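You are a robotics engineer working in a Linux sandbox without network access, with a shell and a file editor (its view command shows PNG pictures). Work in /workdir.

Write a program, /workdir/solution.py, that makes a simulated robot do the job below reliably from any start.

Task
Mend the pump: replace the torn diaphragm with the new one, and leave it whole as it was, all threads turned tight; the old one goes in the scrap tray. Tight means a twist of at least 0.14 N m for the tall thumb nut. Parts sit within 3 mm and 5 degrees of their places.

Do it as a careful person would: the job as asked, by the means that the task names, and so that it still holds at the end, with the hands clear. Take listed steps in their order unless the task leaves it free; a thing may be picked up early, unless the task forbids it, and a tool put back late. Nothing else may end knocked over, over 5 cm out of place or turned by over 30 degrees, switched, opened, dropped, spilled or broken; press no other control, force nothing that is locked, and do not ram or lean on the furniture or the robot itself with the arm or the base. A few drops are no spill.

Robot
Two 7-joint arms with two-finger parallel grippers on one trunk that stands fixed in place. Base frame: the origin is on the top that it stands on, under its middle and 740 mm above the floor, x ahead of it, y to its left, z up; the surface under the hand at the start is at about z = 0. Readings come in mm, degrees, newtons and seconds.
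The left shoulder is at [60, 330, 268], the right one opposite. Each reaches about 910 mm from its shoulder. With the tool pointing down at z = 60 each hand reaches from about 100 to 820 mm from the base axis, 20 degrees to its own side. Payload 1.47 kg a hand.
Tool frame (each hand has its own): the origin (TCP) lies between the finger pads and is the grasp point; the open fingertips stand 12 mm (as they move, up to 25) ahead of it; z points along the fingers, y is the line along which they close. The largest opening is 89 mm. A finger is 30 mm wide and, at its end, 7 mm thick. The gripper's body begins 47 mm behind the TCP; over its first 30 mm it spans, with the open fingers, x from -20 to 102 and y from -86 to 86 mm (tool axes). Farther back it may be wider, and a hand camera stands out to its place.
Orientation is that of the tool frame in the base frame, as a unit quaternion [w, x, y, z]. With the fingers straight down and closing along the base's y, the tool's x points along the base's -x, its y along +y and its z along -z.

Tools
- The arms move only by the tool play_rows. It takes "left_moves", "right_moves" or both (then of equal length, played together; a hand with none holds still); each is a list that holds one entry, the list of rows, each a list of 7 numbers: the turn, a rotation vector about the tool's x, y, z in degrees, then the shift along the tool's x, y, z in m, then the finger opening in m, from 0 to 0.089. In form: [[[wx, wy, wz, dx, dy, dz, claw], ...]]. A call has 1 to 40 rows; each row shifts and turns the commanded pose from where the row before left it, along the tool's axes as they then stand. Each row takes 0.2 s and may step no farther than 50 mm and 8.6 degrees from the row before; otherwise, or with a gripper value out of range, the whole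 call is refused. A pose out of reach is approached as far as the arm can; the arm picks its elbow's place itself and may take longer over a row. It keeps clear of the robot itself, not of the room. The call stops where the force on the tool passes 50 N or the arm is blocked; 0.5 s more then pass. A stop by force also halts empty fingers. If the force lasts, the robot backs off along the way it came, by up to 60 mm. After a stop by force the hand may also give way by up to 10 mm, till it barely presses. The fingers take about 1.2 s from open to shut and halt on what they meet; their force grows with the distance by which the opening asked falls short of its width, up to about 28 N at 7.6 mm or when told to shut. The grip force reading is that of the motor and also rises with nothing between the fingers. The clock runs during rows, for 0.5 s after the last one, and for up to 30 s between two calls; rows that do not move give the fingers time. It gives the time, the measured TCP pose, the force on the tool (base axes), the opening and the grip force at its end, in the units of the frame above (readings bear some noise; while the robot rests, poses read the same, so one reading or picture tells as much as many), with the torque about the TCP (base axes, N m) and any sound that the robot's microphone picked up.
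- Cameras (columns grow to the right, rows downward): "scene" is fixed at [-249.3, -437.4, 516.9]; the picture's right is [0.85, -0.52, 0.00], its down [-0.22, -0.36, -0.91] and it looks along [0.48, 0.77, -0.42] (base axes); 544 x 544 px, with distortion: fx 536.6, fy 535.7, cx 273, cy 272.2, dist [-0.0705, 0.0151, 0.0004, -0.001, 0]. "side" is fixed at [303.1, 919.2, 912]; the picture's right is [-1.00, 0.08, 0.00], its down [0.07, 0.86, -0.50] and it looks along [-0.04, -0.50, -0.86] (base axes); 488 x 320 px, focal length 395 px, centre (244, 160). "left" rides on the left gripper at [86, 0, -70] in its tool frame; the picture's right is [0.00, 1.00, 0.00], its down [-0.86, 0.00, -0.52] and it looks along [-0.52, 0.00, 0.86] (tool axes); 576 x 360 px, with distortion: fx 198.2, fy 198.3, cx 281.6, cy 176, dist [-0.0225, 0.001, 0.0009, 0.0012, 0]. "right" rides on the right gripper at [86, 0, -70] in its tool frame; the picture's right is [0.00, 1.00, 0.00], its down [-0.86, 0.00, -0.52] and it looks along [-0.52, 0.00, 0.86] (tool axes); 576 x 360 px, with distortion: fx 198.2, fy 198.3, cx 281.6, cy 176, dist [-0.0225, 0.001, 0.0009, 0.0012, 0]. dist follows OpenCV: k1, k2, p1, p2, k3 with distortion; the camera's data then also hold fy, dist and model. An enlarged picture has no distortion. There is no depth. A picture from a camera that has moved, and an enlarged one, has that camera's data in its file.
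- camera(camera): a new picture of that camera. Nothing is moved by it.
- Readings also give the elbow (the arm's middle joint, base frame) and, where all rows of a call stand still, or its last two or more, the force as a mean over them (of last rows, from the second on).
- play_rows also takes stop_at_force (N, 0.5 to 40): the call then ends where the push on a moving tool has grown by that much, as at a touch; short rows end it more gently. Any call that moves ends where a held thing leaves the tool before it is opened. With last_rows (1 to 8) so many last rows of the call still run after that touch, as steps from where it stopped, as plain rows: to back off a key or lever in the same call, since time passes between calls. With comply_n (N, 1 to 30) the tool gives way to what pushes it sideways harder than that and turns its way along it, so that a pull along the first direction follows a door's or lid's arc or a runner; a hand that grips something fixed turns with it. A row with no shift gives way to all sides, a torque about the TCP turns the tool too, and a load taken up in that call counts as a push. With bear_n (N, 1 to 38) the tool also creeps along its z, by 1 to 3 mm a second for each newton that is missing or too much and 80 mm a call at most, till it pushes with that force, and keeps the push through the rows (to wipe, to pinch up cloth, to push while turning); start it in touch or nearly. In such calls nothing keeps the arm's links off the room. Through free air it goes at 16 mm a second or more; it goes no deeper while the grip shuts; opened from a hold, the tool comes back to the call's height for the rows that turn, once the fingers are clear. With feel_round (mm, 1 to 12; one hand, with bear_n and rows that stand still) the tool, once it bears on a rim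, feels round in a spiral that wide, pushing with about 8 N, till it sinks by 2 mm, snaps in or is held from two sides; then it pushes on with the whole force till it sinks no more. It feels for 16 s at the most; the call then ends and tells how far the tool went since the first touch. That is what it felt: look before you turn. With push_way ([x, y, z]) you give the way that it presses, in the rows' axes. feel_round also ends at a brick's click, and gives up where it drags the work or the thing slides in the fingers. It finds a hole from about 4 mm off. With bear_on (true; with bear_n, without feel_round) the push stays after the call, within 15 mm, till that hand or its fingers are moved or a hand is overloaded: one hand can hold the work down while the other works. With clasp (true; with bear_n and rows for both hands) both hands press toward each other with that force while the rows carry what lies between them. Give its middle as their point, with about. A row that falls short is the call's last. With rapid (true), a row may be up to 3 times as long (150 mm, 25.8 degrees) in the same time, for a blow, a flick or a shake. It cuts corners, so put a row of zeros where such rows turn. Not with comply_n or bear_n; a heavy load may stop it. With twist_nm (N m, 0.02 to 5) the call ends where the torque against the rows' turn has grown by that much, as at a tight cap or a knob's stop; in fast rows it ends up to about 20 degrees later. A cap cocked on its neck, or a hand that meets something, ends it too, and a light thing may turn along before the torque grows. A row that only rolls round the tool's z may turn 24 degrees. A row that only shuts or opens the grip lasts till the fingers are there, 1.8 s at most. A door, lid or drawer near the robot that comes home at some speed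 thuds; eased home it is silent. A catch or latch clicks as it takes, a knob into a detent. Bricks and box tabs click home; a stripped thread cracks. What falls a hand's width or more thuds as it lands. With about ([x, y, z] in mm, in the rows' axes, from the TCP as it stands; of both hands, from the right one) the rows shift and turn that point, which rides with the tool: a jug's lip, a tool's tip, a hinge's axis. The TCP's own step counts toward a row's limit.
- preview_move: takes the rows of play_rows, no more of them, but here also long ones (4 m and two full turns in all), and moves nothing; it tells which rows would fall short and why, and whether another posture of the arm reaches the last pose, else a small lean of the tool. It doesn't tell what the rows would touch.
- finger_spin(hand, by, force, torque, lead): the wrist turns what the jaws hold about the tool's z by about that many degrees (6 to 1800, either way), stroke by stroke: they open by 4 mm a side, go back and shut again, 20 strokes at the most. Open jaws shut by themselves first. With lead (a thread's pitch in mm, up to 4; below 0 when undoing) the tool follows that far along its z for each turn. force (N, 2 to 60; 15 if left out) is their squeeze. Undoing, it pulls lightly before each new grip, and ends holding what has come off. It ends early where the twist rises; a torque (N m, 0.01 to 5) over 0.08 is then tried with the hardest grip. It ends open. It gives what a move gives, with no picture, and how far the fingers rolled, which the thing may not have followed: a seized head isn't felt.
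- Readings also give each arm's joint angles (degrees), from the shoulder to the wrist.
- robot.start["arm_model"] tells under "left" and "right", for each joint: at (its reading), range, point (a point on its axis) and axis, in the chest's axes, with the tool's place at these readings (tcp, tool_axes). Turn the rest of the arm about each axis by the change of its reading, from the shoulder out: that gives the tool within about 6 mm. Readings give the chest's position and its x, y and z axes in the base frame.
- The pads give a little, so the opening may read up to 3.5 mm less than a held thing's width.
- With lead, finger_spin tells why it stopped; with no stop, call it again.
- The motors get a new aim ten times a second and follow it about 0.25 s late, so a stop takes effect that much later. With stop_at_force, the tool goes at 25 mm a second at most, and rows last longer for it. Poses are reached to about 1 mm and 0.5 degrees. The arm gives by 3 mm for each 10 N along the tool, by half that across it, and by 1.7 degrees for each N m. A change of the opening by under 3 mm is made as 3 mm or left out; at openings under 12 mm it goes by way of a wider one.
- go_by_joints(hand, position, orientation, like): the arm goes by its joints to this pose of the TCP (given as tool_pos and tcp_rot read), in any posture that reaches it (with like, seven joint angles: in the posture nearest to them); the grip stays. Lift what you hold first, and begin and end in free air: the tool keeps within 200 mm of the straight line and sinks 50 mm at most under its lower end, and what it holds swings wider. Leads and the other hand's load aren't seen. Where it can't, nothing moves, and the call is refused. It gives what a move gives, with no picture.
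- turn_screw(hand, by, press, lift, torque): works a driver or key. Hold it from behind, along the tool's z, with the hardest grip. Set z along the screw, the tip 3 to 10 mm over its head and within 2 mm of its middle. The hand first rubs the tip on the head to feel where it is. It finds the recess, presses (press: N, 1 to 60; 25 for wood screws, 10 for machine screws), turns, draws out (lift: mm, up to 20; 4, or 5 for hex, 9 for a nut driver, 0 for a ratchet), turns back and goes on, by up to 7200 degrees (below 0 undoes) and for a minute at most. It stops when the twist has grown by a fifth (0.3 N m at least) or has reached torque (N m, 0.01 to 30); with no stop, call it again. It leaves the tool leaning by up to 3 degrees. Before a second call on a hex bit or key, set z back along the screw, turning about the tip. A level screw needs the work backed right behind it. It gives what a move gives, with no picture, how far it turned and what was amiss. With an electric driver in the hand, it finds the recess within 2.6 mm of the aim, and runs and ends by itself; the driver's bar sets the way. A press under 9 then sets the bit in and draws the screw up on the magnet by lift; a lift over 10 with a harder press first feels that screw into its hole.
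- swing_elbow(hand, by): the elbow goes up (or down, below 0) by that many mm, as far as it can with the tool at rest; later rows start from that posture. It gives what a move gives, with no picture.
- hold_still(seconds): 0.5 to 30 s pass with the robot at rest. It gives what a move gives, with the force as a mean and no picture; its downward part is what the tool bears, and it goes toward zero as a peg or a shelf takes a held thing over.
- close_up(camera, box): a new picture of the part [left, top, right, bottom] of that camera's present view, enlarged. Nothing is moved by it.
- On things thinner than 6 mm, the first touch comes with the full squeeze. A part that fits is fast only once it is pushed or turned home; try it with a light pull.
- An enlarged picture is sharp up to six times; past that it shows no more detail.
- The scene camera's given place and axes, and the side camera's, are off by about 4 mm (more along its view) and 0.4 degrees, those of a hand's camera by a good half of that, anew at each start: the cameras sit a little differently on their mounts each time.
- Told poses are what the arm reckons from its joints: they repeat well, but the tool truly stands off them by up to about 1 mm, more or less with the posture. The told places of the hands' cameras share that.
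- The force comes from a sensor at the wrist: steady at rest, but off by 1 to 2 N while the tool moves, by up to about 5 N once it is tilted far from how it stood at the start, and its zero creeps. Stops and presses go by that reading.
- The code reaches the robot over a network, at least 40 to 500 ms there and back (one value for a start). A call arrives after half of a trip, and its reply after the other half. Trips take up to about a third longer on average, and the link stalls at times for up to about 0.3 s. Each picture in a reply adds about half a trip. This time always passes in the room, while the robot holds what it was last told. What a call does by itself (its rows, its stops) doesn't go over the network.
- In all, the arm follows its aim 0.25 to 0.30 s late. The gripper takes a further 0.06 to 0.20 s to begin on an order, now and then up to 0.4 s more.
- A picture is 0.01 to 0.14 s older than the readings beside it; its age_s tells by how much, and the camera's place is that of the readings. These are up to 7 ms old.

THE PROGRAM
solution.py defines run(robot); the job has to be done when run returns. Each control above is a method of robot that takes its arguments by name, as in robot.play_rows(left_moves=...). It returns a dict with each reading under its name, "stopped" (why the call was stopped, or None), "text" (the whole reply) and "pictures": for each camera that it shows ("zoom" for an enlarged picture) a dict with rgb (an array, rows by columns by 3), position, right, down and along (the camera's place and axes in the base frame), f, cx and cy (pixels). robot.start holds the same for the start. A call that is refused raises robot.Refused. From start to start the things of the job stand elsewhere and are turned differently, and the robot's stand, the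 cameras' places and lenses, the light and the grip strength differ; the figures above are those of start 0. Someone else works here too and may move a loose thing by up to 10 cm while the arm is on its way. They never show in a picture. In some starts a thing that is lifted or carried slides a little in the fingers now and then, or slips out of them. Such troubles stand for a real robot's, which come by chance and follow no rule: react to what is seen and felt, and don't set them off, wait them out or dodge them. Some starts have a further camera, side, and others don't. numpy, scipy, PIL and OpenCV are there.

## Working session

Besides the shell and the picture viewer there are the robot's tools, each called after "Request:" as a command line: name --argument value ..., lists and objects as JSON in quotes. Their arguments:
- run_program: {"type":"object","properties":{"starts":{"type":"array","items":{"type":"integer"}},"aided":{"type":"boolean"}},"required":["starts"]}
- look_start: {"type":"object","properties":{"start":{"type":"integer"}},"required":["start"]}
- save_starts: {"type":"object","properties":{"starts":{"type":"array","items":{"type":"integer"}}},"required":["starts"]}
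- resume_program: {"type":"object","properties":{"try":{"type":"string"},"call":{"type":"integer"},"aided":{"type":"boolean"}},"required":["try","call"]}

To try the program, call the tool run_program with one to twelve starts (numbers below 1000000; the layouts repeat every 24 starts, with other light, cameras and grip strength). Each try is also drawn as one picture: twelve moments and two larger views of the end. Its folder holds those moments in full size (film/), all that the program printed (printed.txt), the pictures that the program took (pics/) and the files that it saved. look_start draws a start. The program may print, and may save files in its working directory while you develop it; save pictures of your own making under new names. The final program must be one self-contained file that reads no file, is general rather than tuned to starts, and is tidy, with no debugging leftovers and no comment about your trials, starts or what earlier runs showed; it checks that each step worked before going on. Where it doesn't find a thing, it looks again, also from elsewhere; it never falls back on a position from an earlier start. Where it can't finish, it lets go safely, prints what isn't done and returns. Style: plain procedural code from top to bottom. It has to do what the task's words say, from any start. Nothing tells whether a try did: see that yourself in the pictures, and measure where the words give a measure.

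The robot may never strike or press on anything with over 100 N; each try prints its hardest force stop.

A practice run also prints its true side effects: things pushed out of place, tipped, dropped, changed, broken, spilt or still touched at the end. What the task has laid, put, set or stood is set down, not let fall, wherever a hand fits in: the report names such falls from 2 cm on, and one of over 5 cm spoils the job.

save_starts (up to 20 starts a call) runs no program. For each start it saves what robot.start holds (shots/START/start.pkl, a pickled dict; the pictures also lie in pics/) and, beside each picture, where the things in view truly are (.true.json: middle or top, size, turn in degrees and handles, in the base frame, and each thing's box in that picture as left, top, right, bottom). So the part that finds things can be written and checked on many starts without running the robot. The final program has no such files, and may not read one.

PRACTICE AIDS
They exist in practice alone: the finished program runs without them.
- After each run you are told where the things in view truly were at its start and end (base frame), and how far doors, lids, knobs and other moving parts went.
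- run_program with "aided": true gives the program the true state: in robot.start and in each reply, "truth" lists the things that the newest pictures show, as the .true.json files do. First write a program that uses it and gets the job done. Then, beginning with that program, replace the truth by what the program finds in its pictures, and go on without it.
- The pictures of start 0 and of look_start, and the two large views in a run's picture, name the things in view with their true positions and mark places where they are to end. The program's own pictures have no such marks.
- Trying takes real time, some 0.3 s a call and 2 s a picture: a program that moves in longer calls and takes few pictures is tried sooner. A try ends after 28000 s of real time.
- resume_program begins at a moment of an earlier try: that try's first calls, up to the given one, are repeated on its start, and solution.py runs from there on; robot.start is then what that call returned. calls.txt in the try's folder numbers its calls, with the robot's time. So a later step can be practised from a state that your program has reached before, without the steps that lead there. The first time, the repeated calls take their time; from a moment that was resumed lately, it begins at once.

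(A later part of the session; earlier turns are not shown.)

```bash
cd /workdir && ls && ls dev runs | head -120 && cat dev/base.py
```

```text
dev
lay.py
mont.py
pics
runs
shots
show.py
solution.py
start0
summ.py
dev:
base.py
e1.py
e2.py
e3.py
e4.py
e5.py
e6.py
e7.py
e8.py
e9.py
model4.py
vis.py

runs:
003_start23
004_start4
005_start4
006_start20
006_start21
006_start22
006_start23
006_start3
006_start8
007_start4
008_start4
009_start4
010_start12
010_start4
011_start100
011_start108
011_start12
011_start124
011_start132
011_start28
011_start36
011_start4
011_start52
011_start60
011_start76
011_start84
012_start100
012_start148
012_start172
012_start196
012_start220
012_start244
012_start268
012_start28
012_start292
012_start316
012_start340
012_start364
013_start480
013_start481
013_start482
013_start483
013_start484
013_start485
013_start486
013_start487
013_start488
013_start489
013_start490
013_start491
014_start492
014_start493
014_start494
014_start495
014_start496
014_start497
014_start498
014_start499
014_start500
014_start501
014_start502
014_start503
import numpy as np, cv2, time, pickle
from scipy.spatial.transform import Rotation as Rot
S={}
def q2R(q): return Rot.from_quat([q[1],q[2],q[3],q[0]]).as_matrix()
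def R2q(R):
    q=Rot.from_matrix(R).as_quat(); return [float(q[3]),float(q[0]),float(q[1]),float(q[2])]
def down(yaw):
    c,s=np.cos(np.radians(yaw)),np.sin(np.radians(yaw))
    return np.array([[c,s,0],[s,-c,0],[0,0,-1.]])
def init(robot):
    S['robot']=robot; S['r']=dict(robot.start); S['model']=robot.start.get('arm_model'); S['grip']={h:min(89,robot.start[h+'_gripper_width']) for h in('left','right')}
def call(name,**kw):
    r=getattr(S['robot'],name)(**kw)
    if 'left_tool_pos' in r: S['r']=r
    return r
def pose(h): return np.array(S['r'][h+'_tool_pos'],float),q2R(S['r'][h+'_tcp_rot'])
def brief(h,r=None):
    r=r or S['r']; R=q2R(r[h+'_tcp_rot'])
    return f"t={r['time']} p={r[h+'_tool_pos']} yaw={np.degrees(np.arctan2(R[1,0],R[0,0])):.1f} tilt={np.round(np.degrees(R[:2,2]),2)} F={r[h+'_ft_force']} T={r[h+'_torque']} w={r[h+'_gripper_width']} g={r[h+'_grasp_force']} q={r[h+'_joint angles']} stop={r['stopped']}"
def extra(r):
    return [l for l in r['text'].split('\n') if not l.startswith(('left_','right_','chest','head pan','time'))]
def rows_to(p0,R0,p1,R1,grip,step=20,turn=8):
    rv=Rot.from_matrix(R0.T@R1).as_rotvec()
    n=max(1,int(np.ceil(max(np.linalg.norm(p1-p0)/step,np.degrees(np.linalg.norm(rv))/turn))))
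    rows=[]
    for i in range(n):
        Ri=R0@Rot.from_rotvec(rv*i/n).as_matrix()
        rows.append([*map(float,np.degrees(rv)/n),*map(float,Ri.T@(p1-p0)/n/1000),grip/1000])
    return rows
def move(h,p=None,R=None,grip=None,step=20,turn=8,rest=0,**kw):
    p0,R0=pose(h)
    if grip is not None: S['grip'][h]=grip
    g=S['grip'][h]
    rows=rows_to(p0,R0,p0 if p is None else np.array(p,float),R0 if R is None else R,g,step,turn)+[[0]*6+[g/1000]]*rest
    while rows:
        r=call('play_rows',**{h+'_moves':[rows[:40]]},**kw); rows=rows[40:]
        if r['stopped']: break
    return r
def fk(h,q):
    m=S['model'][h]; R=np.eye(3); t=np.zeros(3); P=[];A=[]
    for i in range(7):
        a=np.array(m['axis'][i]); a=a/np.linalg.norm(a); p=np.array(m['point'][i])+[0,0,268]
        P.append(R@p+t); A.append(R@a)
        Ri=Rot.from_rotvec(a*np.radians(q[i]-m['at'][i])).as_matrix()
        t=t+R@(p-Ri@p); R=R@Ri
    return R@(np.array(m['tcp'])+[0,0,268])+t, R@np.array(m['tool_axes']).T, np.array(P), np.array(A)
def ik(h,p,R,q0,fix=(2,)):
    q=np.array(q0,float); free=[i for i in range(7) if i not in fix]
    for it in range(200):
        pp,RR,P,A=fk(h,q)
        e=np.r_[p-pp,200*Rot.from_matrix(R@RR.T).as_rotvec()]
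        if np.linalg.norm(e)<1e-3: break
        J=np.vstack([np.cross(A,pp-P).T,200*A.T])[:,free]
        d=np.degrees(J.T@np.linalg.solve(J@J.T+25*np.eye(6),e)); d*=min(1,15/np.abs(d).max())
        q[free]+=d
    return (q+180)%360-180, np.linalg.norm(e)
def planar(h,p,R):
    sg=-1 if h=='left' else 1
    b=np.array([60,-330*sg]); a=np.degrees(np.arctan2(*(np.array(p[:2])-b)[::-1]))
    yaw=np.degrees(np.arctan2(R[1,0],R[0,0]))
    return ik(h,np.array(p,float),R,[sg*a,-20,0,130,0,70,(sg*(a-yaw)+180)%360-180])
def truth(name):
    return [t for t in S['robot'].start['truth'] if t['name']==name]
def zoom_at(h,X,size,cam=None):
    "enlarged picture about a base-frame point; size = half width in mm"
    p,R=pose(h)
    c=p+R@[86,0,-70]; d=np.array(X)-c
    z=d@(R@[-0.5165,0,0.8563]); u=281.6+198.2*(d@R[:,1])/z; v=176+198.2*(d@(R@[-0.8563,0,-0.5165]))/z
    w=max(48,198*size/z); hh=w*360/576
    u=np.clip(u,w,576-w); v=np.clip(v,hh,360-hh)
    return call('close_up',camera=h,box=[float(u-w),float(v-hh),float(u+w),float(v+hh)])
def log(*a):
    with open('log.txt','a') as f: print(*a,file=f)
def tr(name,r):
    return [(t['centre'],t['yaw'],t['tilt']) for t in r.get('truth',[]) if t['name']==name]
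def gbj(h,p,yaw):
    R=down(yaw); q,e=planar(h,p,R)
    r=call('go_by_joints',hand=h,position=[float(x) for x in p],orientation=R2q(R),like=[float(x) for x in q]); log('gbj',brief(h),extra(r)); return r
def fine(h,p,R,n=3):
    for i in range(n):
        r=move(h,p,R,step=10,rest=1)
        p1,R1=pose(h); e=np.linalg.norm(p1-p); a=np.degrees(Rot.from_matrix(R1.T@R).magnitude())
        log('  fine',i,(p1-p).round(1),round(a,2))
        if e<0.25 and a<0.2: break
    return r
def rad(h,p):
    return np.degrees(np.arctan2(p[1]-(330 if h=='left' else -330),p[0]-60))
```

```bash
cd /workdir && cat dev/e9.py && cat dev/vis.py && grep refused runs/01[34]*/log.txt; grep SCAN runs/014_start493/log.txt | cut -c1-300
```

```text
import json,re
ALL={}
def note(r):
    for t in r.get('truth',[]):
        ALL[t['name']+(str(t.get('centre')) if 'nut' in t['name'] else '')]=t
def BASE(h): return np.array([60,330. if h=='left' else -330])
def polar(h,az,r,z): return np.array([*(BASE(h)+r*np.array([np.cos(np.radians(az)),np.sin(np.radians(az))])),z])
def posture(h,p,R,psi):
    q,e=planar(h,p,R)
    for k in np.linspace(0,psi,6)[1:]:
        q[2]=k; q,e=ik(h,np.array(p,float),R,q)
    return q,e
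def hop(h,p,yaw):
    p0,R0=pose(h); a0=rad(h,p0); a1=rad(h,p); n=int(abs(a1-a0)//60)+1
    r0=np.linalg.norm(p0[:2]-BASE(h)); r1=np.linalg.norm(np.array(p[:2])-BASE(h)); d=(yaw-a1+180)%360-180
    for k in range(1,n+1):
        f=k/n; a=a0+(a1-a0)*f
        gbj(h,polar(h,a,r0+(r1-r0)*f,p0[2]+(p[2]-p0[2])*f),a+d)
def scan(robot,psis):
    h='left'; az=-50
    move(h,grip=30)
    for psi in psis:
        for d in range(-150,151,30):
            p=polar(h,az,190,270); R=down(az+d); q,e=posture(h,p,R,psi)
            if abs(q[6])>174 or e>1: continue
            try: call('go_by_joints',hand=h,position=p.tolist(),orientation=R2q(R),like=q.tolist())
            except robot.Refused as e: log('SCAN',psi,d,'refused',str(e)[:100]); continue
            out=[]
            for z in (130,147,181):
                u=R.T@(polar(h,az,0,0)-polar(h,az,5,0))/1000
                rows=[[0,0,0,0,0,(270-z)/1000,0.03]]+[[0,0,0,*map(float,u),0.03]]*22
                t=call('preview_move',left_moves=[rows])['text']; m=re.search(r'row (\d+)',t)
                out.append((190-5*(int(m[1])-2) if m else 80,t[t.find('('):][:70] if m else ''))
            log('SCAN',psi,d,S['r'][h+'_joint angles'],out)
def run(robot):
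    init(robot); note(robot.start)
    for h in('left','right'):
        p,R=pose(h); p[2]=470; move(h,p,R,step=40); a=rad(h,p)
        call('close_up',camera=h,box=[130,170,434,360])
        for d in (135,45,-45,-135):
            gbj(h,p,a+d); note(call('camera',camera=h))
        move(h,grip=0); call('close_up',camera=h,box=[230,190,334,255]); call('close_up',camera=h,box=[190,190,374,305]); move(h,grip=89)
    t=ALL['vacuum pump']; a=np.radians(t['yaw']); C=np.array(t['centre'][:2])+60*np.array([np.cos(a),np.sin(a)])
    h=min(('left','right'),key=lambda h:np.linalg.norm(C-BASE(h))); o='left' if h=='right' else 'right'
    p,R=pose(o); gbj(o,polar(o,rad(o,p),200,520),rad(o,p))
    for name in('vacuum pump','new diaphragm','scrap tray'):
        if name not in ALL:
            try: hop(h,polar(h,-120 if h=='left' else 120,260,400),-120 if h=='left' else 120); note(call('camera',camera=h))
            except robot.Refused: log('refused lookout')
        if name not in ALL: continue
        X=C if name=='vacuum pump' else np.array(ALL[name]['centre'][:2]); a=rad(h,X)
        try:
            hop(h,[*X,350],a); note(call('camera',camera=h)); zoom_at(h,[*X,100 if name=='vacuum pump' else 20],200 if name=='vacuum pump' else 150)
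            if name=='vacuum pump':
                for d in(-80,80): gbj(h,[*X,250],a+d); zoom_at(h,[*X,140],110)
                gbj(h,[*X,350],a)
        except robot.Refused as e: log('refused',name,e)
    json.dump(ALL,open('all.json','w'))
    if t['yaw']==-72: hop(h,polar(h,-50,190,350),-50); scan(robot,(0,25,-25,50,-50,75,-75))
import numpy as np, cv2, json, pickle, glob, os
def project(c,X):
    d=np.asarray(X,float)-c['position']
    z=d@np.array(c['along']); zz=np.maximum(z,1e-3)
    x=d@np.array(c['right'])/zz; y=d@np.array(c['down'])/zz
    r2=np.minimum(x*x+y*y,6)
    if c.get('dist') is not None:
        k1,k2,p1,p2,k3=c['dist']; g=1+k1*r2+k2*r2*r2+k3*r2**3
        x,y=x*g+2*p1*x*y+p2*(r2+2*x*x), y*g+p1*(r2+2*y*y)+2*p2*x*y
    uv=np.stack([c['f']*x+c['cx'],c.get('fy',c['f'])*y+c['cy']],-1)
    uv[z<1]=-1e4
    return uv
def loadpic(f):
    c=json.load(open(f[:-4]+'.json'))
    for k in('position','right','down','along'): c[k]=np.array(c[k])
    c['rgb']=cv2.imread(f)[:,:,::-1].copy(); return c
def start(s): return pickle.load(open(f'/workdir/shots/{s}/start.pkl','rb'))
def things(s):
    th={}
    for f in glob.glob(f'/workdir/shots/{s}/pics/*.true.json'):
        for t in json.load(open(f))['things']:
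            th.setdefault(t['name'],{})[tuple(t.get('centre',t.get('top')))]=t
    return {k:list(v.values()) for k,v in th.items()}
def topview(c,x0,x1,y0,y1,res,z=0):
    xs=np.arange(x1,x0,-res); ys=np.arange(y1,y0,-res)
    X=np.stack([*np.meshgrid(xs,ys,indexing='ij'),np.full((len(xs),len(ys)),z)],-1)
    uv=project(c,X).astype(np.float32)
    return cv2.remap(c['rgb'],uv[...,0],uv[...,1],cv2.INTER_LINEAR)
runs/013_start481/log.txt:refused lookout
runs/013_start482/log.txt:refused lookout
runs/013_start483/log.txt:refused new diaphragm it found no way there; nothing moved
runs/013_start485/log.txt:refused new diaphragm it found no way there; nothing moved
runs/013_start485/log.txt:refused lookout
runs/013_start487/log.txt:refused new diaphragm it found no way there; nothing moved
runs/013_start489/log.txt:refused new diaphragm it found no way there; nothing moved
runs/013_start490/log.txt:refused new diaphragm it found no way there; nothing moved
runs/013_start490/log.txt:refused lookout
runs/014_start494/log.txt:refused lookout
runs/014_start495/log.txt:refused new diaphragm it found no way there; nothing moved
runs/014_start495/log.txt:refused lookout
runs/014_start496/log.txt:refused new diaphragm it found no way there; nothing moved
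runs/014_start498/log.txt:refused new diaphragm it found no way there; nothing moved
runs/014_start499/log.txt:refused new diaphragm it found no way there; nothing moved
runs/014_start500/log.txt:refused scrap tray it found no way there; nothing moved
runs/014_start501/log.txt:refused new diaphragm it found no way there; nothing moved
runs/014_start502/log.txt:refused scrap tray it found no way there; nothing moved
runs/014_start503/log.txt:refused lookout
SCAN 0 -150 [51.5, -61.2, -1.0, 153.8, -0.9, 87.4, -148.8] [(150, "(row 10: the arm would meet the robot's body; short by 3.0 mm and 0.0 "), (145, "(row 11: the arm would meet the robot's body; short by 4.0 mm and 0.0 "), (145, "(row 11: the arm would meet the robot's body; short by 4.0 mm and 0.0 "
SCAN 0 -120 [50.9, -61.2, -0.6, 153.8, -0.5, 87.4, -119.4] [(125, "(row 15: the arm would meet the robot's body; short by 5.0 mm and 0.0 "), (125, "(row 15: the arm would meet the robot's body; short by 4.0 mm and 0.0 "), (125, "(row 15: the arm would meet the robot's body; short by 4.0 mm and 0.0 "
SCAN 0 -90 [50.1, -61.1, -0.1, 153.8, -0.1, 87.4, -89.7] [(135, "(row 13: the arm would meet the robot's body; short by 3.0 mm and 0.0 "), (135, "(row 13: the arm would meet the robot's body; short by 6.0 mm and 0.0 "), (125, "(row 15: the arm would meet the robot's body; short by 7.0 mm and 0.0 ")]
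SCAN 0 -60 [49.4, -61.1, 0.4, 153.8, 0.4, 87.4, -60.1] [(120, "(row 16: the arm would meet the robot's body; short by 8.0 mm and 0.0 "), (120, "(row 16: the arm would meet the robot's body; short by 7.0 mm and 0.0 "), (115, "(row 17: the arm would meet the robot's body; short by 4.0 mm and 0.0 ")]
SCAN 0 -30 [49.1, -61.1, 0.5, 153.9, 0.5, 87.4, -30.5] [(130, "(row 14: the arm would meet the robot's body; short by 4.0 mm and 0.0 "), (120, "(row 16: the arm would meet the robot's body; short by 5.0 mm and 0.0 "), (120, "(row 16: the arm would meet the robot's body; short by 4.0 mm and 0.0 ")]
SCAN 0 0 [48.4, -61.2, 0.8, 153.9, 0.9, 87.3, -1.0] [(130, "(row 14: the arm would meet the robot's body; short by 4.0 mm and 0.0 "), (125, "(row 15: the arm would meet the robot's body; short by 7.0 mm and 0.0 "), (125, "(row 15: the arm would meet the robot's body; short by 7.0 mm and 0.0 ")]
SCAN 0 30 [47.9, -61.2, 1.2, 153.8, 1.2, 87.4, 28.6] [(125, "(row 15: the arm would meet the robot's body; short by 6.0 mm and 0.0 "), (120, "(row 16: the arm would meet the robot's body; short by 3.0 mm and 0.0 "), (115, "(row 17: the arm would meet the robot's body; short by 7.0 mm and 0.0 ")]
SCAN 0 60 [50.2, -61.3, -0.3, 153.9, -0.1, 87.3, 60.3] [(120, "(row 16: the arm would meet the robot's body; short by 8.0 mm and 0.0 "), (125, "(row 15: the arm would meet the robot's body; short by 4.0 mm and 0.0 "), (120, "(row 16: the arm would meet the robot's body; short by 5.0 mm and 0.0 ")]
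SCAN 0 90 [46.8, -61.4, 1.9, 153.9, 1.7, 87.4, 87.7] [(135, "(row 13: the arm would meet the robot's body; short by 3.0 mm and 0.0 "), (135, "(row 13: the arm would meet the robot's body; short by 6.0 mm and 0.0 "), (125, "(row 15: the arm would meet the robot's body; short by 7.0 mm and 0.0 ")]
SCAN 0 120 [46.3, -61.4, 2.2, 153.9, 2.0, 87.3, 117.3] [(125, "(row 15: the arm would meet the robot's body; short by 5.0 mm and 0.0 "), (120, "(row 16: the arm would meet the robot's body; short by 7.0 mm and 0.0 "), (120, "(row 16: the arm would meet the robot's body; short by 4.0 mm and 0.0 ")]
SCAN 0 150 [45.5, -61.5, 2.7, 154.0, 2.5, 87.3, 146.7] [(150, "(row 10: the arm would meet the robot's body; short by 5.0 mm and 0.0 "), (150, "(row 10: the arm would meet the robot's body; short by 4.0 mm and 0.0 "), (155, "(row 9: the arm would meet the robot's body; short by 3.0 mm and 0.0 d")]
SCAN 25 -120 [9.6, -68.7, 23.0, 152.5, 21.5, 94.3, -150.0] [(125, "(row 15: the arm would meet the robot's body; short by 5.0 mm and 0.0 "), (125, "(row 15: the arm would meet the robot's body; short by 4.0 mm and 0.0 "), (125, "(row 15: the arm would meet the robot's body; short by 4.0 mm and 0.0 "
SCAN 25 -90 [4.2, -71.1, 25.5, 152.1, 24.3, 96.3, -124.1] [(135, "(row 13: the arm would meet the robot's body; short by 3.0 mm and 0.0 "), (135, "(row 13: the arm would meet the robot's body; short by 4.0 mm and 0.0 "), (130, "(row 14: the arm would meet the robot's body; short by 5.0 mm and 0.0 ")
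SCAN 25 -60 [7.8, -69.4, 23.8, 152.4, 22.4, 94.8, -91.1] [(120, "(row 16: the arm would meet the robot's body; short by 8.0 mm and 0.0 "), (125, "(row 15: the arm would meet the robot's body; short by 5.0 mm and 0.0 "), (115, "(row 17: the arm would meet the robot's body; short by 5.0 mm and 0.0 ")]
SCAN 25 -30 [4.7, -70.8, 25.2, 152.2, 23.9, 96.1, -63.5] [(130, "(row 14: the arm would meet the robot's body; short by 4.0 mm and 0.0 "), (125, "(row 15: the arm would meet the robot's body; short by 4.0 mm and 0.0 "), (120, "(row 16: the arm would meet the robot's body; short by 5.0 mm and 0.0 ")]
SCAN 25 0 [5.6, -70.3, 24.8, 152.3, 23.5, 95.7, -33.1] [(130, "(row 14: the arm would meet the robot's body; short by 4.0 mm and 0.0 "), (125, "(row 15: the arm would meet the robot's body; short by 3.0 mm and 0.0 "), (125, "(row 15: the arm would meet the robot's body; short by 5.0 mm and 0.0 ")]
SCAN 25 30 [4.5, -70.7, 25.3, 152.1, 24.0, 96.2, -4.0] [(125, "(row 15: the arm would meet the robot's body; short by 6.0 mm and 0.0 "), (120, "(row 16: the arm would meet the robot's body; short by 5.0 mm and 0.0 "), (120, "(row 16: the arm would meet the robot's body; short by 4.0 mm and 0.0 ")]
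SCAN 25 60 [6.2, -70.0, 24.5, 152.3, 23.2, 95.5, 27.6] [(120, "(row 16: the arm would meet the robot's body; short by 8.0 mm and 0.0 "), (130, "(row 14: the arm would meet the robot's body; short by 4.0 mm and 0.0 "), (120, "(row 16: the arm would meet the robot's body; short by 5.0 mm and 0.0 ")]
SCAN 25 90 [5.6, -70.3, 24.8, 152.2, 23.4, 95.7, 57.0] [(135, "(row 13: the arm would meet the robot's body; short by 3.0 mm and 0.0 "), (135, "(row 13: the arm would meet the robot's body; short by 4.0 mm and 0.0 "), (125, "(row 15: the arm would meet the robot's body; short by 5.0 mm and 0.0 ")]
SCAN 25 120 [4.5, -70.8, 25.3, 152.2, 24.0, 96.1, 86.2] [(125, "(row 15: the arm would meet the robot's body; short by 5.0 mm and 0.0 "), (120, "(row 16: the arm would meet the robot's body; short by 5.0 mm and 0.0 "), (120, "(row 16: the arm would meet the robot's body; short by 5.0 mm and 0.0 ")]
SCAN 25 150 [4.5, -70.7, 25.2, 152.1, 23.9, 96.2, 116.2] [(145, "(row 11: the arm would meet the robot's body; short by 5.0 mm and 0.0 "), (145, "(row 11: the arm would meet the robot's body; short by 4.0 mm and 0.0 "), (155, "(row 9: the arm would meet the robot's body; short by 4.0 mm and 0.0 d")]
SCAN -25 -150 [93.1, -70.0, -24.4, 152.4, -22.8, 95.3, -117.9] [(150, "(row 10: the arm would meet the robot's body; short by 4.0 mm and 0.0 "), (145, "(row 11: the arm would meet the robot's body; short by 4.0 mm and 0.0 "), (150, "(row 10: the arm would meet the robot's body; short by 4.0 mm and 0
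SCAN -25 -120 [92.3, -69.5, -24.0, 152.3, -22.3, 95.0, -88.6] [(125, "(row 15: the arm would meet the robot's body; short by 5.0 mm and 0.0 "), (125, "(row 15: the arm would meet the robot's body; short by 7.0 mm and 0.0 "), (125, "(row 15: the arm would meet the robot's body; short by 5.0 mm and 0.
SCAN -25 -90 [91.4, -69.1, -23.6, 152.4, -21.9, 94.6, -59.2] [(135, "(row 13: the arm would meet the robot's body; short by 3.0 mm and 0.0 "), (135, "(row 13: the arm would meet the robot's body; short by 6.0 mm and 0.0 "), (130, "(row 14: the arm would meet the robot's body; short by 4.0 mm and 0.0
SCAN -25 -60 [91.1, -69.0, -23.5, 152.4, -21.8, 94.5, -29.6] [(120, "(row 16: the arm would meet the robot's body; short by 8.0 mm and 0.0 "), (125, "(row 15: the arm would meet the robot's body; short by 4.0 mm and 0.0 "), (115, "(row 17: the arm would meet the robot's body; short by 4.0 mm and 0.0
SCAN -25 -30 [90.1, -68.6, -23.0, 152.5, -21.3, 94.1, -0.2] [(130, "(row 14: the arm would meet the robot's body; short by 4.0 mm and 0.0 "), (120, "(row 16: the arm would meet the robot's body; short by 5.0 mm and 0.0 "), (120, "(row 16: the arm would meet the robot's body; short by 4.0 mm and 0.0 
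SCAN -25 0 [89.6, -68.4, -22.8, 152.5, -21.1, 93.9, 29.5] [(130, "(row 14: the arm would meet the robot's body; short by 4.0 mm and 0.0 "), (125, "(row 15: the arm would meet the robot's body; short by 5.0 mm and 0.0 "), (125, "(row 15: the arm would meet the robot's body; short by 5.0 mm and 0.0 ")
SCAN -25 30 [96.9, -71.4, -26.0, 152.0, -24.6, 96.7, 65.1] [(125, "(row 15: the arm would meet the robot's body; short by 6.0 mm and 0.0 "), (120, "(row 16: the arm would meet the robot's body; short by 5.0 mm and 0.0 "), (120, "(row 16: the arm would meet the robot's body; short by 5.0 mm and 0.0 "
SCAN -25 60 [93.8, -70.0, -24.6, 152.2, -23.1, 95.4, 92.5] [(120, "(row 16: the arm would meet the robot's body; short by 8.0 mm and 0.0 "), (125, "(row 15: the arm would meet the robot's body; short by 5.0 mm and 0.0 "), (120, "(row 16: the arm would meet the robot's body; short by 5.0 mm and 0.0 "
SCAN -25 90 [88.3, -67.9, -22.0, 152.6, -20.3, 93.5, 118.5] [(135, "(row 13: the arm would meet the robot's body; short by 3.0 mm and 0.0 "), (135, "(row 13: the arm would meet the robot's body; short by 6.0 mm and 0.0 "), (130, "(row 14: the arm would meet the robot's body; short by 4.0 mm and 0.0 
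SCAN -25 120 [87.1, -67.6, -21.4, 152.7, -19.8, 93.1, 147.4] [(125, "(row 15: the arm would meet the robot's body; short by 5.0 mm and 0.0 "), (125, "(row 15: the arm would meet the robot's body; short by 5.0 mm and 0.0 "), (120, "(row 16: the arm would meet the robot's body; short by 4.0 mm and 0.0
```

```bash
cd /workdir && cat lay.py; cat show.py; cat mont.py; ls runs/003_start23/pics runs/013_start480/pics; cat dev/e8.py
```

```text
import sys; sys.path.insert(0,'dev')
from vis import *
from mont import tile
def rect(c,yaw,sx,sy):
    a=np.radians(yaw); R=np.array([[np.cos(a),-np.sin(a)],[np.sin(a),np.cos(a)]])
    return np.array([[1,1],[1,-1],[-1,-1],[-1,1]])*[sx/2,sy/2]@R.T+c[:2]
ims=[]
for s in range(24):
    th=things(s); st=start(s); im=np.full((330,400,3),255,np.uint8)
    P=lambda X:np.round(np.stack([200-np.array(X)[...,1]/4,190-np.array(X)[...,0]/4],-1)).astype(np.int32)
    info={}
    for n,col in(('vacuum pump',(200,80,0)),('scrap tray',(0,0,220)),('spares board',(0,180,220)),('pump leaflet',(120,120,120)),('new diaphragm',(0,0,0)),('valve plate',(0,150,0))):
        if n in th:
            t=th[n][0]; c=np.array(t['centre'],float); info[n]=(c,t['yaw'],t['size'])
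            cv2.polylines(im,[P(rect(c,t['yaw'],*t['size'][:2]))],True,col,2)
    for b in((60,330),(60,-330)): cv2.circle(im,tuple(P(b).tolist()),16,(0,0,0),1)
    cv2.circle(im,tuple(P((0,0)).tolist()),10,(0,0,0),-1)
    for h in('left','right'): cv2.drawMarker(im,tuple(P(st[h+'_tool_pos'][:2]).tolist()),(200,0,200),0,10,2)
    cv2.rectangle(im,(0,0),(399,329),(0,0,0),1)
    ims.append((s,im))
    if 'pump leaflet' in info:
        c,y,_=info['pump leaflet']; pc,py,_=info['vacuum pump']; ax=pc[:2]+60*np.array([np.cos(np.radians(py)),np.sin(np.radians(py))])
        a=np.radians(y); d=ax-c[:2]
        print(s,'axis in leaflet frame',np.round([d@[np.cos(a),np.sin(a)],d@[-np.sin(a),np.cos(a)]]),'leaf yaw',y,'pump yaw',py,'tray yaw',info.get('scrap tray',(0,0))[1], 'hands',st['left_tool_pos'],st['right_tool_pos'])
cv2.imwrite('/tmp/a.png',tile(ims,5,400,330))
import glob,cv2,sys,os
from mont import tile
d=sys.argv[1]; sel=sys.argv[2] if len(sys.argv)>2 else 'all'; cols=int(sys.argv[3]) if len(sys.argv)>3 else 3
d=glob.glob(f'runs/{d}*')[0]
fs=sorted(f for f in glob.glob(d+'/pics/*.png') if not os.path.basename(f).startswith('000'))
if sel!='all':
    want=set()
    for p in sel.split(','):
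        a=p.split('-'); want|=set(range(int(a[0]),int(a[-1])+1))
    fs=[f for f in fs if int(os.path.basename(f).split('_')[0]) in want]
w=int(sys.argv[4]) if len(sys.argv)>4 else 576
cv2.imwrite('/tmp/a.png',tile([(os.path.basename(f)[:-4],cv2.imread(f)) for f in fs],cols,w,w*360//576)); print(len(fs))
import pickle, sys, numpy as np, cv2
def tile(ims, cols, w, h):
    rows=(len(ims)+cols-1)//cols
    out=np.zeros((rows*h,cols*w,3),np.uint8)
    for i,(lab,im) in enumerate(ims):
        s=min(w/im.shape[1],h/im.shape[0])
        r=cv2.resize(im,None,fx=s,fy=s,interpolation=cv2.INTER_AREA if s<1 else cv2.INTER_CUBIC)[:h,:w].copy()
        cv2.putText(r,str(lab),(4,16),cv2.FONT_HERSHEY_SIMPLEX,0.55,(255,255,0),2)
        out[(i//cols)*h:(i//cols)*h+r.shape[0],(i%cols)*w:(i%cols)*w+r.shape[1]]=r
    return out
if __name__=='__main__':
    for cam in ['scene','side']:
        for part in (0,1):
            ims=[]
            for s in range(part*12,part*12+12):
                d=pickle.load(open(f'shots/{s}/start.pkl','rb'))
                ims.append((s,d['pictures'][cam]['rgb']))
            o=tile(ims,4,488,488 if cam=='scene' else 330)
            cv2.imwrite(f'/tmp/m_{cam}{part}.png',o[:,:,::-1])
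runs/003_start23/pics:
000_left.json
000_left.png
000_right.json
000_right.png
000_scene.json
000_scene.png
000_side.json
000_side.png
001_zoom.json
001_zoom.png
002_zoom.json
002_zoom.png
003_zoom.json
003_zoom.png
004_zoom.json
004_zoom.png
005_zoom.json
005_zoom.png
006_zoom.json
006_zoom.png

runs/013_start480/pics:
000_left.json
000_left.png
000_right.json
000_right.png
000_scene.json
000_scene.png
000_side.json
000_side.png
002_zoom.json
002_zoom.png
004_left.json
004_left.png
007_left.json
007_left.png
009_left.json
009_left.png
012_left.json
012_left.png
014_zoom.json
014_zoom.png
015_zoom.json
015_zoom.png
019_zoom.json
019_zoom.png
021_right.json
021_right.png
024_right.json
024_right.png
026_right.json
026_right.png
029_right.json
029_right.png
031_zoom.json
031_zoom.png
032_zoom.json
032_zoom.png
039_left.json
039_left.png
040_zoom.json
040_zoom.png
043_zoom.json
043_zoom.png
045_zoom.json
045_zoom.png
052_left.json
052_left.png
053_zoom.json
053_zoom.png
059_left.json
059_left.png
060_zoom.json
060_zoom.png
def tt(key,near=None):
    L=[t for t in S['r'].get('truth',[]) if key in t['name']]
    return [(t.get('centre'),t['yaw'],t.get('tilt')) for t in L]
def b(h): return brief(h).split(' q=')[0]+' '+str(S['r']['stopped'])[:200]
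def look(h):
    r=call('camera',camera=h); S['r']['truth']=r['truth']
def held(h): return S['r'][h+'_gripper_width']>5
def take(h,P,yaw,z,op,up=60):
    gbj(h,[P[0],P[1],max(240,z+60)],yaw); R=down(yaw); move(h,grip=89,rest=1); zoom_at(h,[P[0],P[1],z-25],90); move(h,grip=op)
    move(h,[P[0],P[1],z+30],R,step=30); fine(h,np.array([P[0],P[1],z]),R,2)
    move(h,grip=0); log('take',b(h)); zoom_at(h,[P[0],P[1],z-30],70); move(h,[P[0],P[1],z+up],R,step=12); log('lifted',b(h))
def put(h,P,yaw,zt,op,zc=215):
    p,R=pose(h)
    move(h,[p[0],p[1],zc],R,step=20); R=down(yaw)
    move(h,[P[0],P[1],zc],R,step=30)
    move(h,[P[0],P[1],zt+15],R,step=30)
    r=move(h,[P[0],P[1],zt-8],R,step=3,stop_at_force=4); log('put',b(h))
    r=move(h,grip=op,rest=1)
    move(h,[P[0],P[1],240],R,step=40)
def undo(h,N,C):
    a=rad(h,N)
    gbj(h,[N[0],N[1],230],a-120); R=down(a-120)
    move(h,grip=34)
    fine(h,np.array([N[0],N[1],180.]),R)
    for k in range(10):
        rows=[[0,0,0,0,0,0,0.0]]+[[0,0,-24,0,0,-0.0001*(i%3>0),0.0] for i in range(10)]+[[0,0,0,0,0,0,0.031]]+[[0,0,24,0,0,0,0.031]]*10*(k<9)
        r=call('play_rows',left_moves=[rows]); log('turn',k,b(h))
    S['grip'][h]=31
    out=np.degrees(np.arctan2(*(N-C)[1::-1]))
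    y=min((out,out+180),key=lambda y:abs((y-a+180)%360-180))
    move(h,[N[0],N[1],215],pose(h)[1]); gbj(h,[N[0],N[1],215],y)
    r=move(h,[N[0],N[1],180],down(y)); r=move(h,[N[0],N[1],169],down(y),step=3,stop_at_force=4); log('deep',b(h))
    move(h,grip=0); zoom_at(h,N,40); move(h,[N[0],N[1],172],down(y),step=1.5,rest=2); log('pull',b(h))
    move(h,[N[0],N[1],200],down(y),step=8); log('lift',b(h))
    return y
def feel(h,C,yaw,zc,offs,key,force):
    for dx,dy,da in offs:
        if not held(h): log('not held'); return
        R=down(yaw+da); P=np.array([C[0]+dx,C[1]+dy,zc+5]); move(h,P,R,step=10); fine(h,P,R,1)
        r=move(h,P-[0,0,9],R,step=2,stop_at_force=3); log('touch',dx,dy,da,b(h))
        t=time.time()
        r=call('play_rows',left_moves=[[[0]*7]*2],bear_n=force,feel_round=4); log(' feel',b(h),extra(r)[:-1],tt(key),round(time.time()-t))
        if (dx,dy,da)==offs[-1]: break
        p,R=pose(h); move(h,[p[0],p[1],zc+5],R,step=10); log(' out',b(h))
def photo(h,key):
    look(h); L=tt(key); log('LANDED',key,L)
    if not L: return None
    X=np.array(L[0][0],float)
    try:
        for da in(-50,50):
            gbj(h,[X[0],X[1],max(240,X[2]+140)],rad(h,X)+da); zoom_at(h,X,110)
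    except S['robot'].Refused: log('refused')
    return L[0]
def drops(h,C,key,zg,zt,op,dyaw,rng):
    for k in range(4):
        if held(h):
            a=rng.uniform(0,360) if k==3 else rng.uniform(-20,20); d=rng.choice([8,20,40,70]) if k==3 else 135
            if k<3: a=-120
            P=C[:2]+d*np.array([np.cos(np.radians(a)),np.sin(np.radians(a))]); p,R=pose(h); z=zg+(62 if 'torn' in key else 54 if 'plate' in key else 38)
            move(h,[p[0],p[1],z],R,step=30); move(h,[P[0],P[1],z],R,step=30)
            r=call('play_rows',left_moves=[[[0,0,0,0.01*(k==1),0.01*(k==2),0,0.045]]*2+[[0]*6+[0.045]]*4]); S['grip'][h]=45; log('drop',key,k,round(a),d,P.round(),extra(r)[:-1])
        p,R=pose(h); move(h,[p[0],p[1],300],R,step=30,grip=89)
        t=photo(h,key)
        if t is None or t[2]>5 or k==3: return
        X=np.array(t[0],float)
        if 'head' in key: X[:2]-=7.5*np.array([np.cos(np.radians(t[1])),np.sin(np.radians(t[1]))])
        y=min((t[1]+dyaw,t[1]+dyaw+180),key=lambda y:abs((y-rad(h,X)+180)%360-180))
        take(h,X,y,zt,op)
def run(robot):
    init(robot); h='left'
    seed=int(abs(robot.start['pictures']['scene']['f'])*1000); rng=np.random.default_rng(seed); mode=['feel','feel','plate','plate','head','torn'][rng.integers(6)]
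    print(mode); log(mode)
    C=np.array([318.3,300,119]); py=-84
    nuts=[np.array(n) for n in [(357,304.1,154),(297.8,333.3,154),(306.3,262.8,154)]]
    gbj(h,[C[0],C[1],300],0); look(h)
    spots=[(490,420),(495,475),(545,455)]; ys=[]
    for N,P in zip(nuts,spots):
        ys.append(undo(h,N,C)); put(h,P,10,26,34)
    take(h,C,py+90,167.5,40,45)
    if mode=='head': return drops(h,C,'pump head',167.5,47,40,90,rng)
    put(h,(120,90),-57,47,40)
    take(h,C,py,146.5,25)
    if mode=='plate': return drops(h,C,'plate',146.5,41.5,25,0,rng)
    if mode=='torn':
        put(h,(10,150),-83,41.5,25); take(h,C,py+90,131,28); look(h)
        return drops(h,C,'torn',131,31,28,0,rng)
    look(h)
    feel(h,C,py,196.5,[(2,0,0),(0,-3,0),(1,1,1.5),(-1,0,-3),(-1.5,1.5,0)],'plate',8)
    move(h,grip=25); move(h,[318,300,240],down(py))
    take(h,(120,90),-57,47,40,170); move(h,[318,300,215],down(py+90),step=30); look(h)
    feel(h,C,py+90,201.5,[(2,0,0),(1,1,1.5),(-1.5,-2,0)],'head',8)
    move(h,grip=40); move(h,[318,300,240],down(py+90))
    for N,P,y in zip(nuts[:2],spots,ys):
        take(h,P,10,26.5,34,180); move(h,[N[0],N[1],206],down(y),step=30); look(h)
        feel(h,N,y,182,[(1.5,0,0),(0,-2.5,0),(-2,2,0),(0,1,0)],'nut',5)
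        move(h,grip=32); move(h,[N[0],N[1],240],down(y)); look(h); log(tt('nut'))
```

```bash
cd /workdir && python3 show.py 003_start23 1-6 3 560 && cp /tmp/a.png /tmp/b.png && python3 lay.py > /tmp/lay.txt; cut -c1-120 /tmp/lay.txt
```

```text
6
0 axis in leaflet frame [  40. -320.] leaf yaw -138.0 pump yaw 169.0 tray yaw -113.0 hands [378.1, 449.2, 371.5] [317.9,
1 axis in leaflet frame [ 355. -156.] leaf yaw -105.0 pump yaw -52.0 tray yaw -115.0 hands [412.0, 491.9, 324.6] [391.8,
3 axis in leaflet frame [ 115. -312.] leaf yaw -139.0 pump yaw -177.0 tray yaw 0 hands [338.1, 440.8, 418.6] [316.3, 50.
4 axis in leaflet frame [  74. -222.] leaf yaw -147.0 pump yaw -84.0 tray yaw -141.0 hands [378.9, 533.5, 418.0] [461.9,
6 axis in leaflet frame [ 203. -199.] leaf yaw -143.0 pump yaw -107.0 tray yaw -169.0 hands [427.1, 442.1, 408.9] [391.3
8 axis in leaflet frame [ 216. -310.] leaf yaw -120.0 pump yaw -128.0 tray yaw -152.0 hands [352.9, 534.5, 325.9] [391.3
9 axis in leaflet frame [   6. -247.] leaf yaw -135.0 pump yaw -146.0 tray yaw -153.0 hands [318.1, 389.1, 389.0] [319.4
10 axis in leaflet frame [ 278. -259.] leaf yaw -94.0 pump yaw -111.0 tray yaw 0 hands [339.6, 460.8, 377.1] [315.9, 54.
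11 axis in leaflet frame [  90. -235.] leaf yaw -126.0 pump yaw -140.0 tray yaw 0 hands [335.8, 427.4, 420.9] [462.5, 25
12 axis in leaflet frame [-116. -221.] leaf yaw -138.0 pump yaw -81.0 tray yaw -149.0 hands [363.7, 427.1, 330.4] [385.3
13 axis in leaflet frame [ -99. -283.] leaf yaw -120.0 pump yaw -72.0 tray yaw 0 hands [320.5, 333.6, 375.0] [389.3, 43.
14 axis in leaflet frame [ 377. -180.] leaf yaw -102.0 pump yaw -78.0 tray yaw 0 hands [380.7, 410.2, 362.8] [317.8, 41.
17 axis in leaflet frame [  51. -284.] leaf yaw -117.0 pump yaw -113.0 tray yaw -130.0 hands [370.7, 523.6, 361.4] [391.
18 axis in leaflet frame [ -18. -281.] leaf yaw -135.0 pump yaw -135.0 tray yaw -158.0 hands [314.1, 429.1, 387.7] [387.
19 axis in leaflet frame [ 108. -279.] leaf yaw -139.0 pump yaw -126.0 tray yaw -155.0 hands [316.0, 482.0, 373.9] [385.
20 axis in leaflet frame [-134. -297.] leaf yaw -133.0 pump yaw -171.0 tray yaw 0 hands [305.0, 388.1, 427.0] [462.0, 29
22 axis in leaflet frame [  69. -293.] leaf yaw -128.0 pump yaw -137.0 tray yaw -114.0 hands [396.6, 459.7, 369.8] [387.
23 axis in leaflet frame [  48. -357.] leaf yaw -147.0 pump yaw 173.0 tray yaw 0 hands [68.3, 730.6, 330.4] [391.5, -0.4
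```

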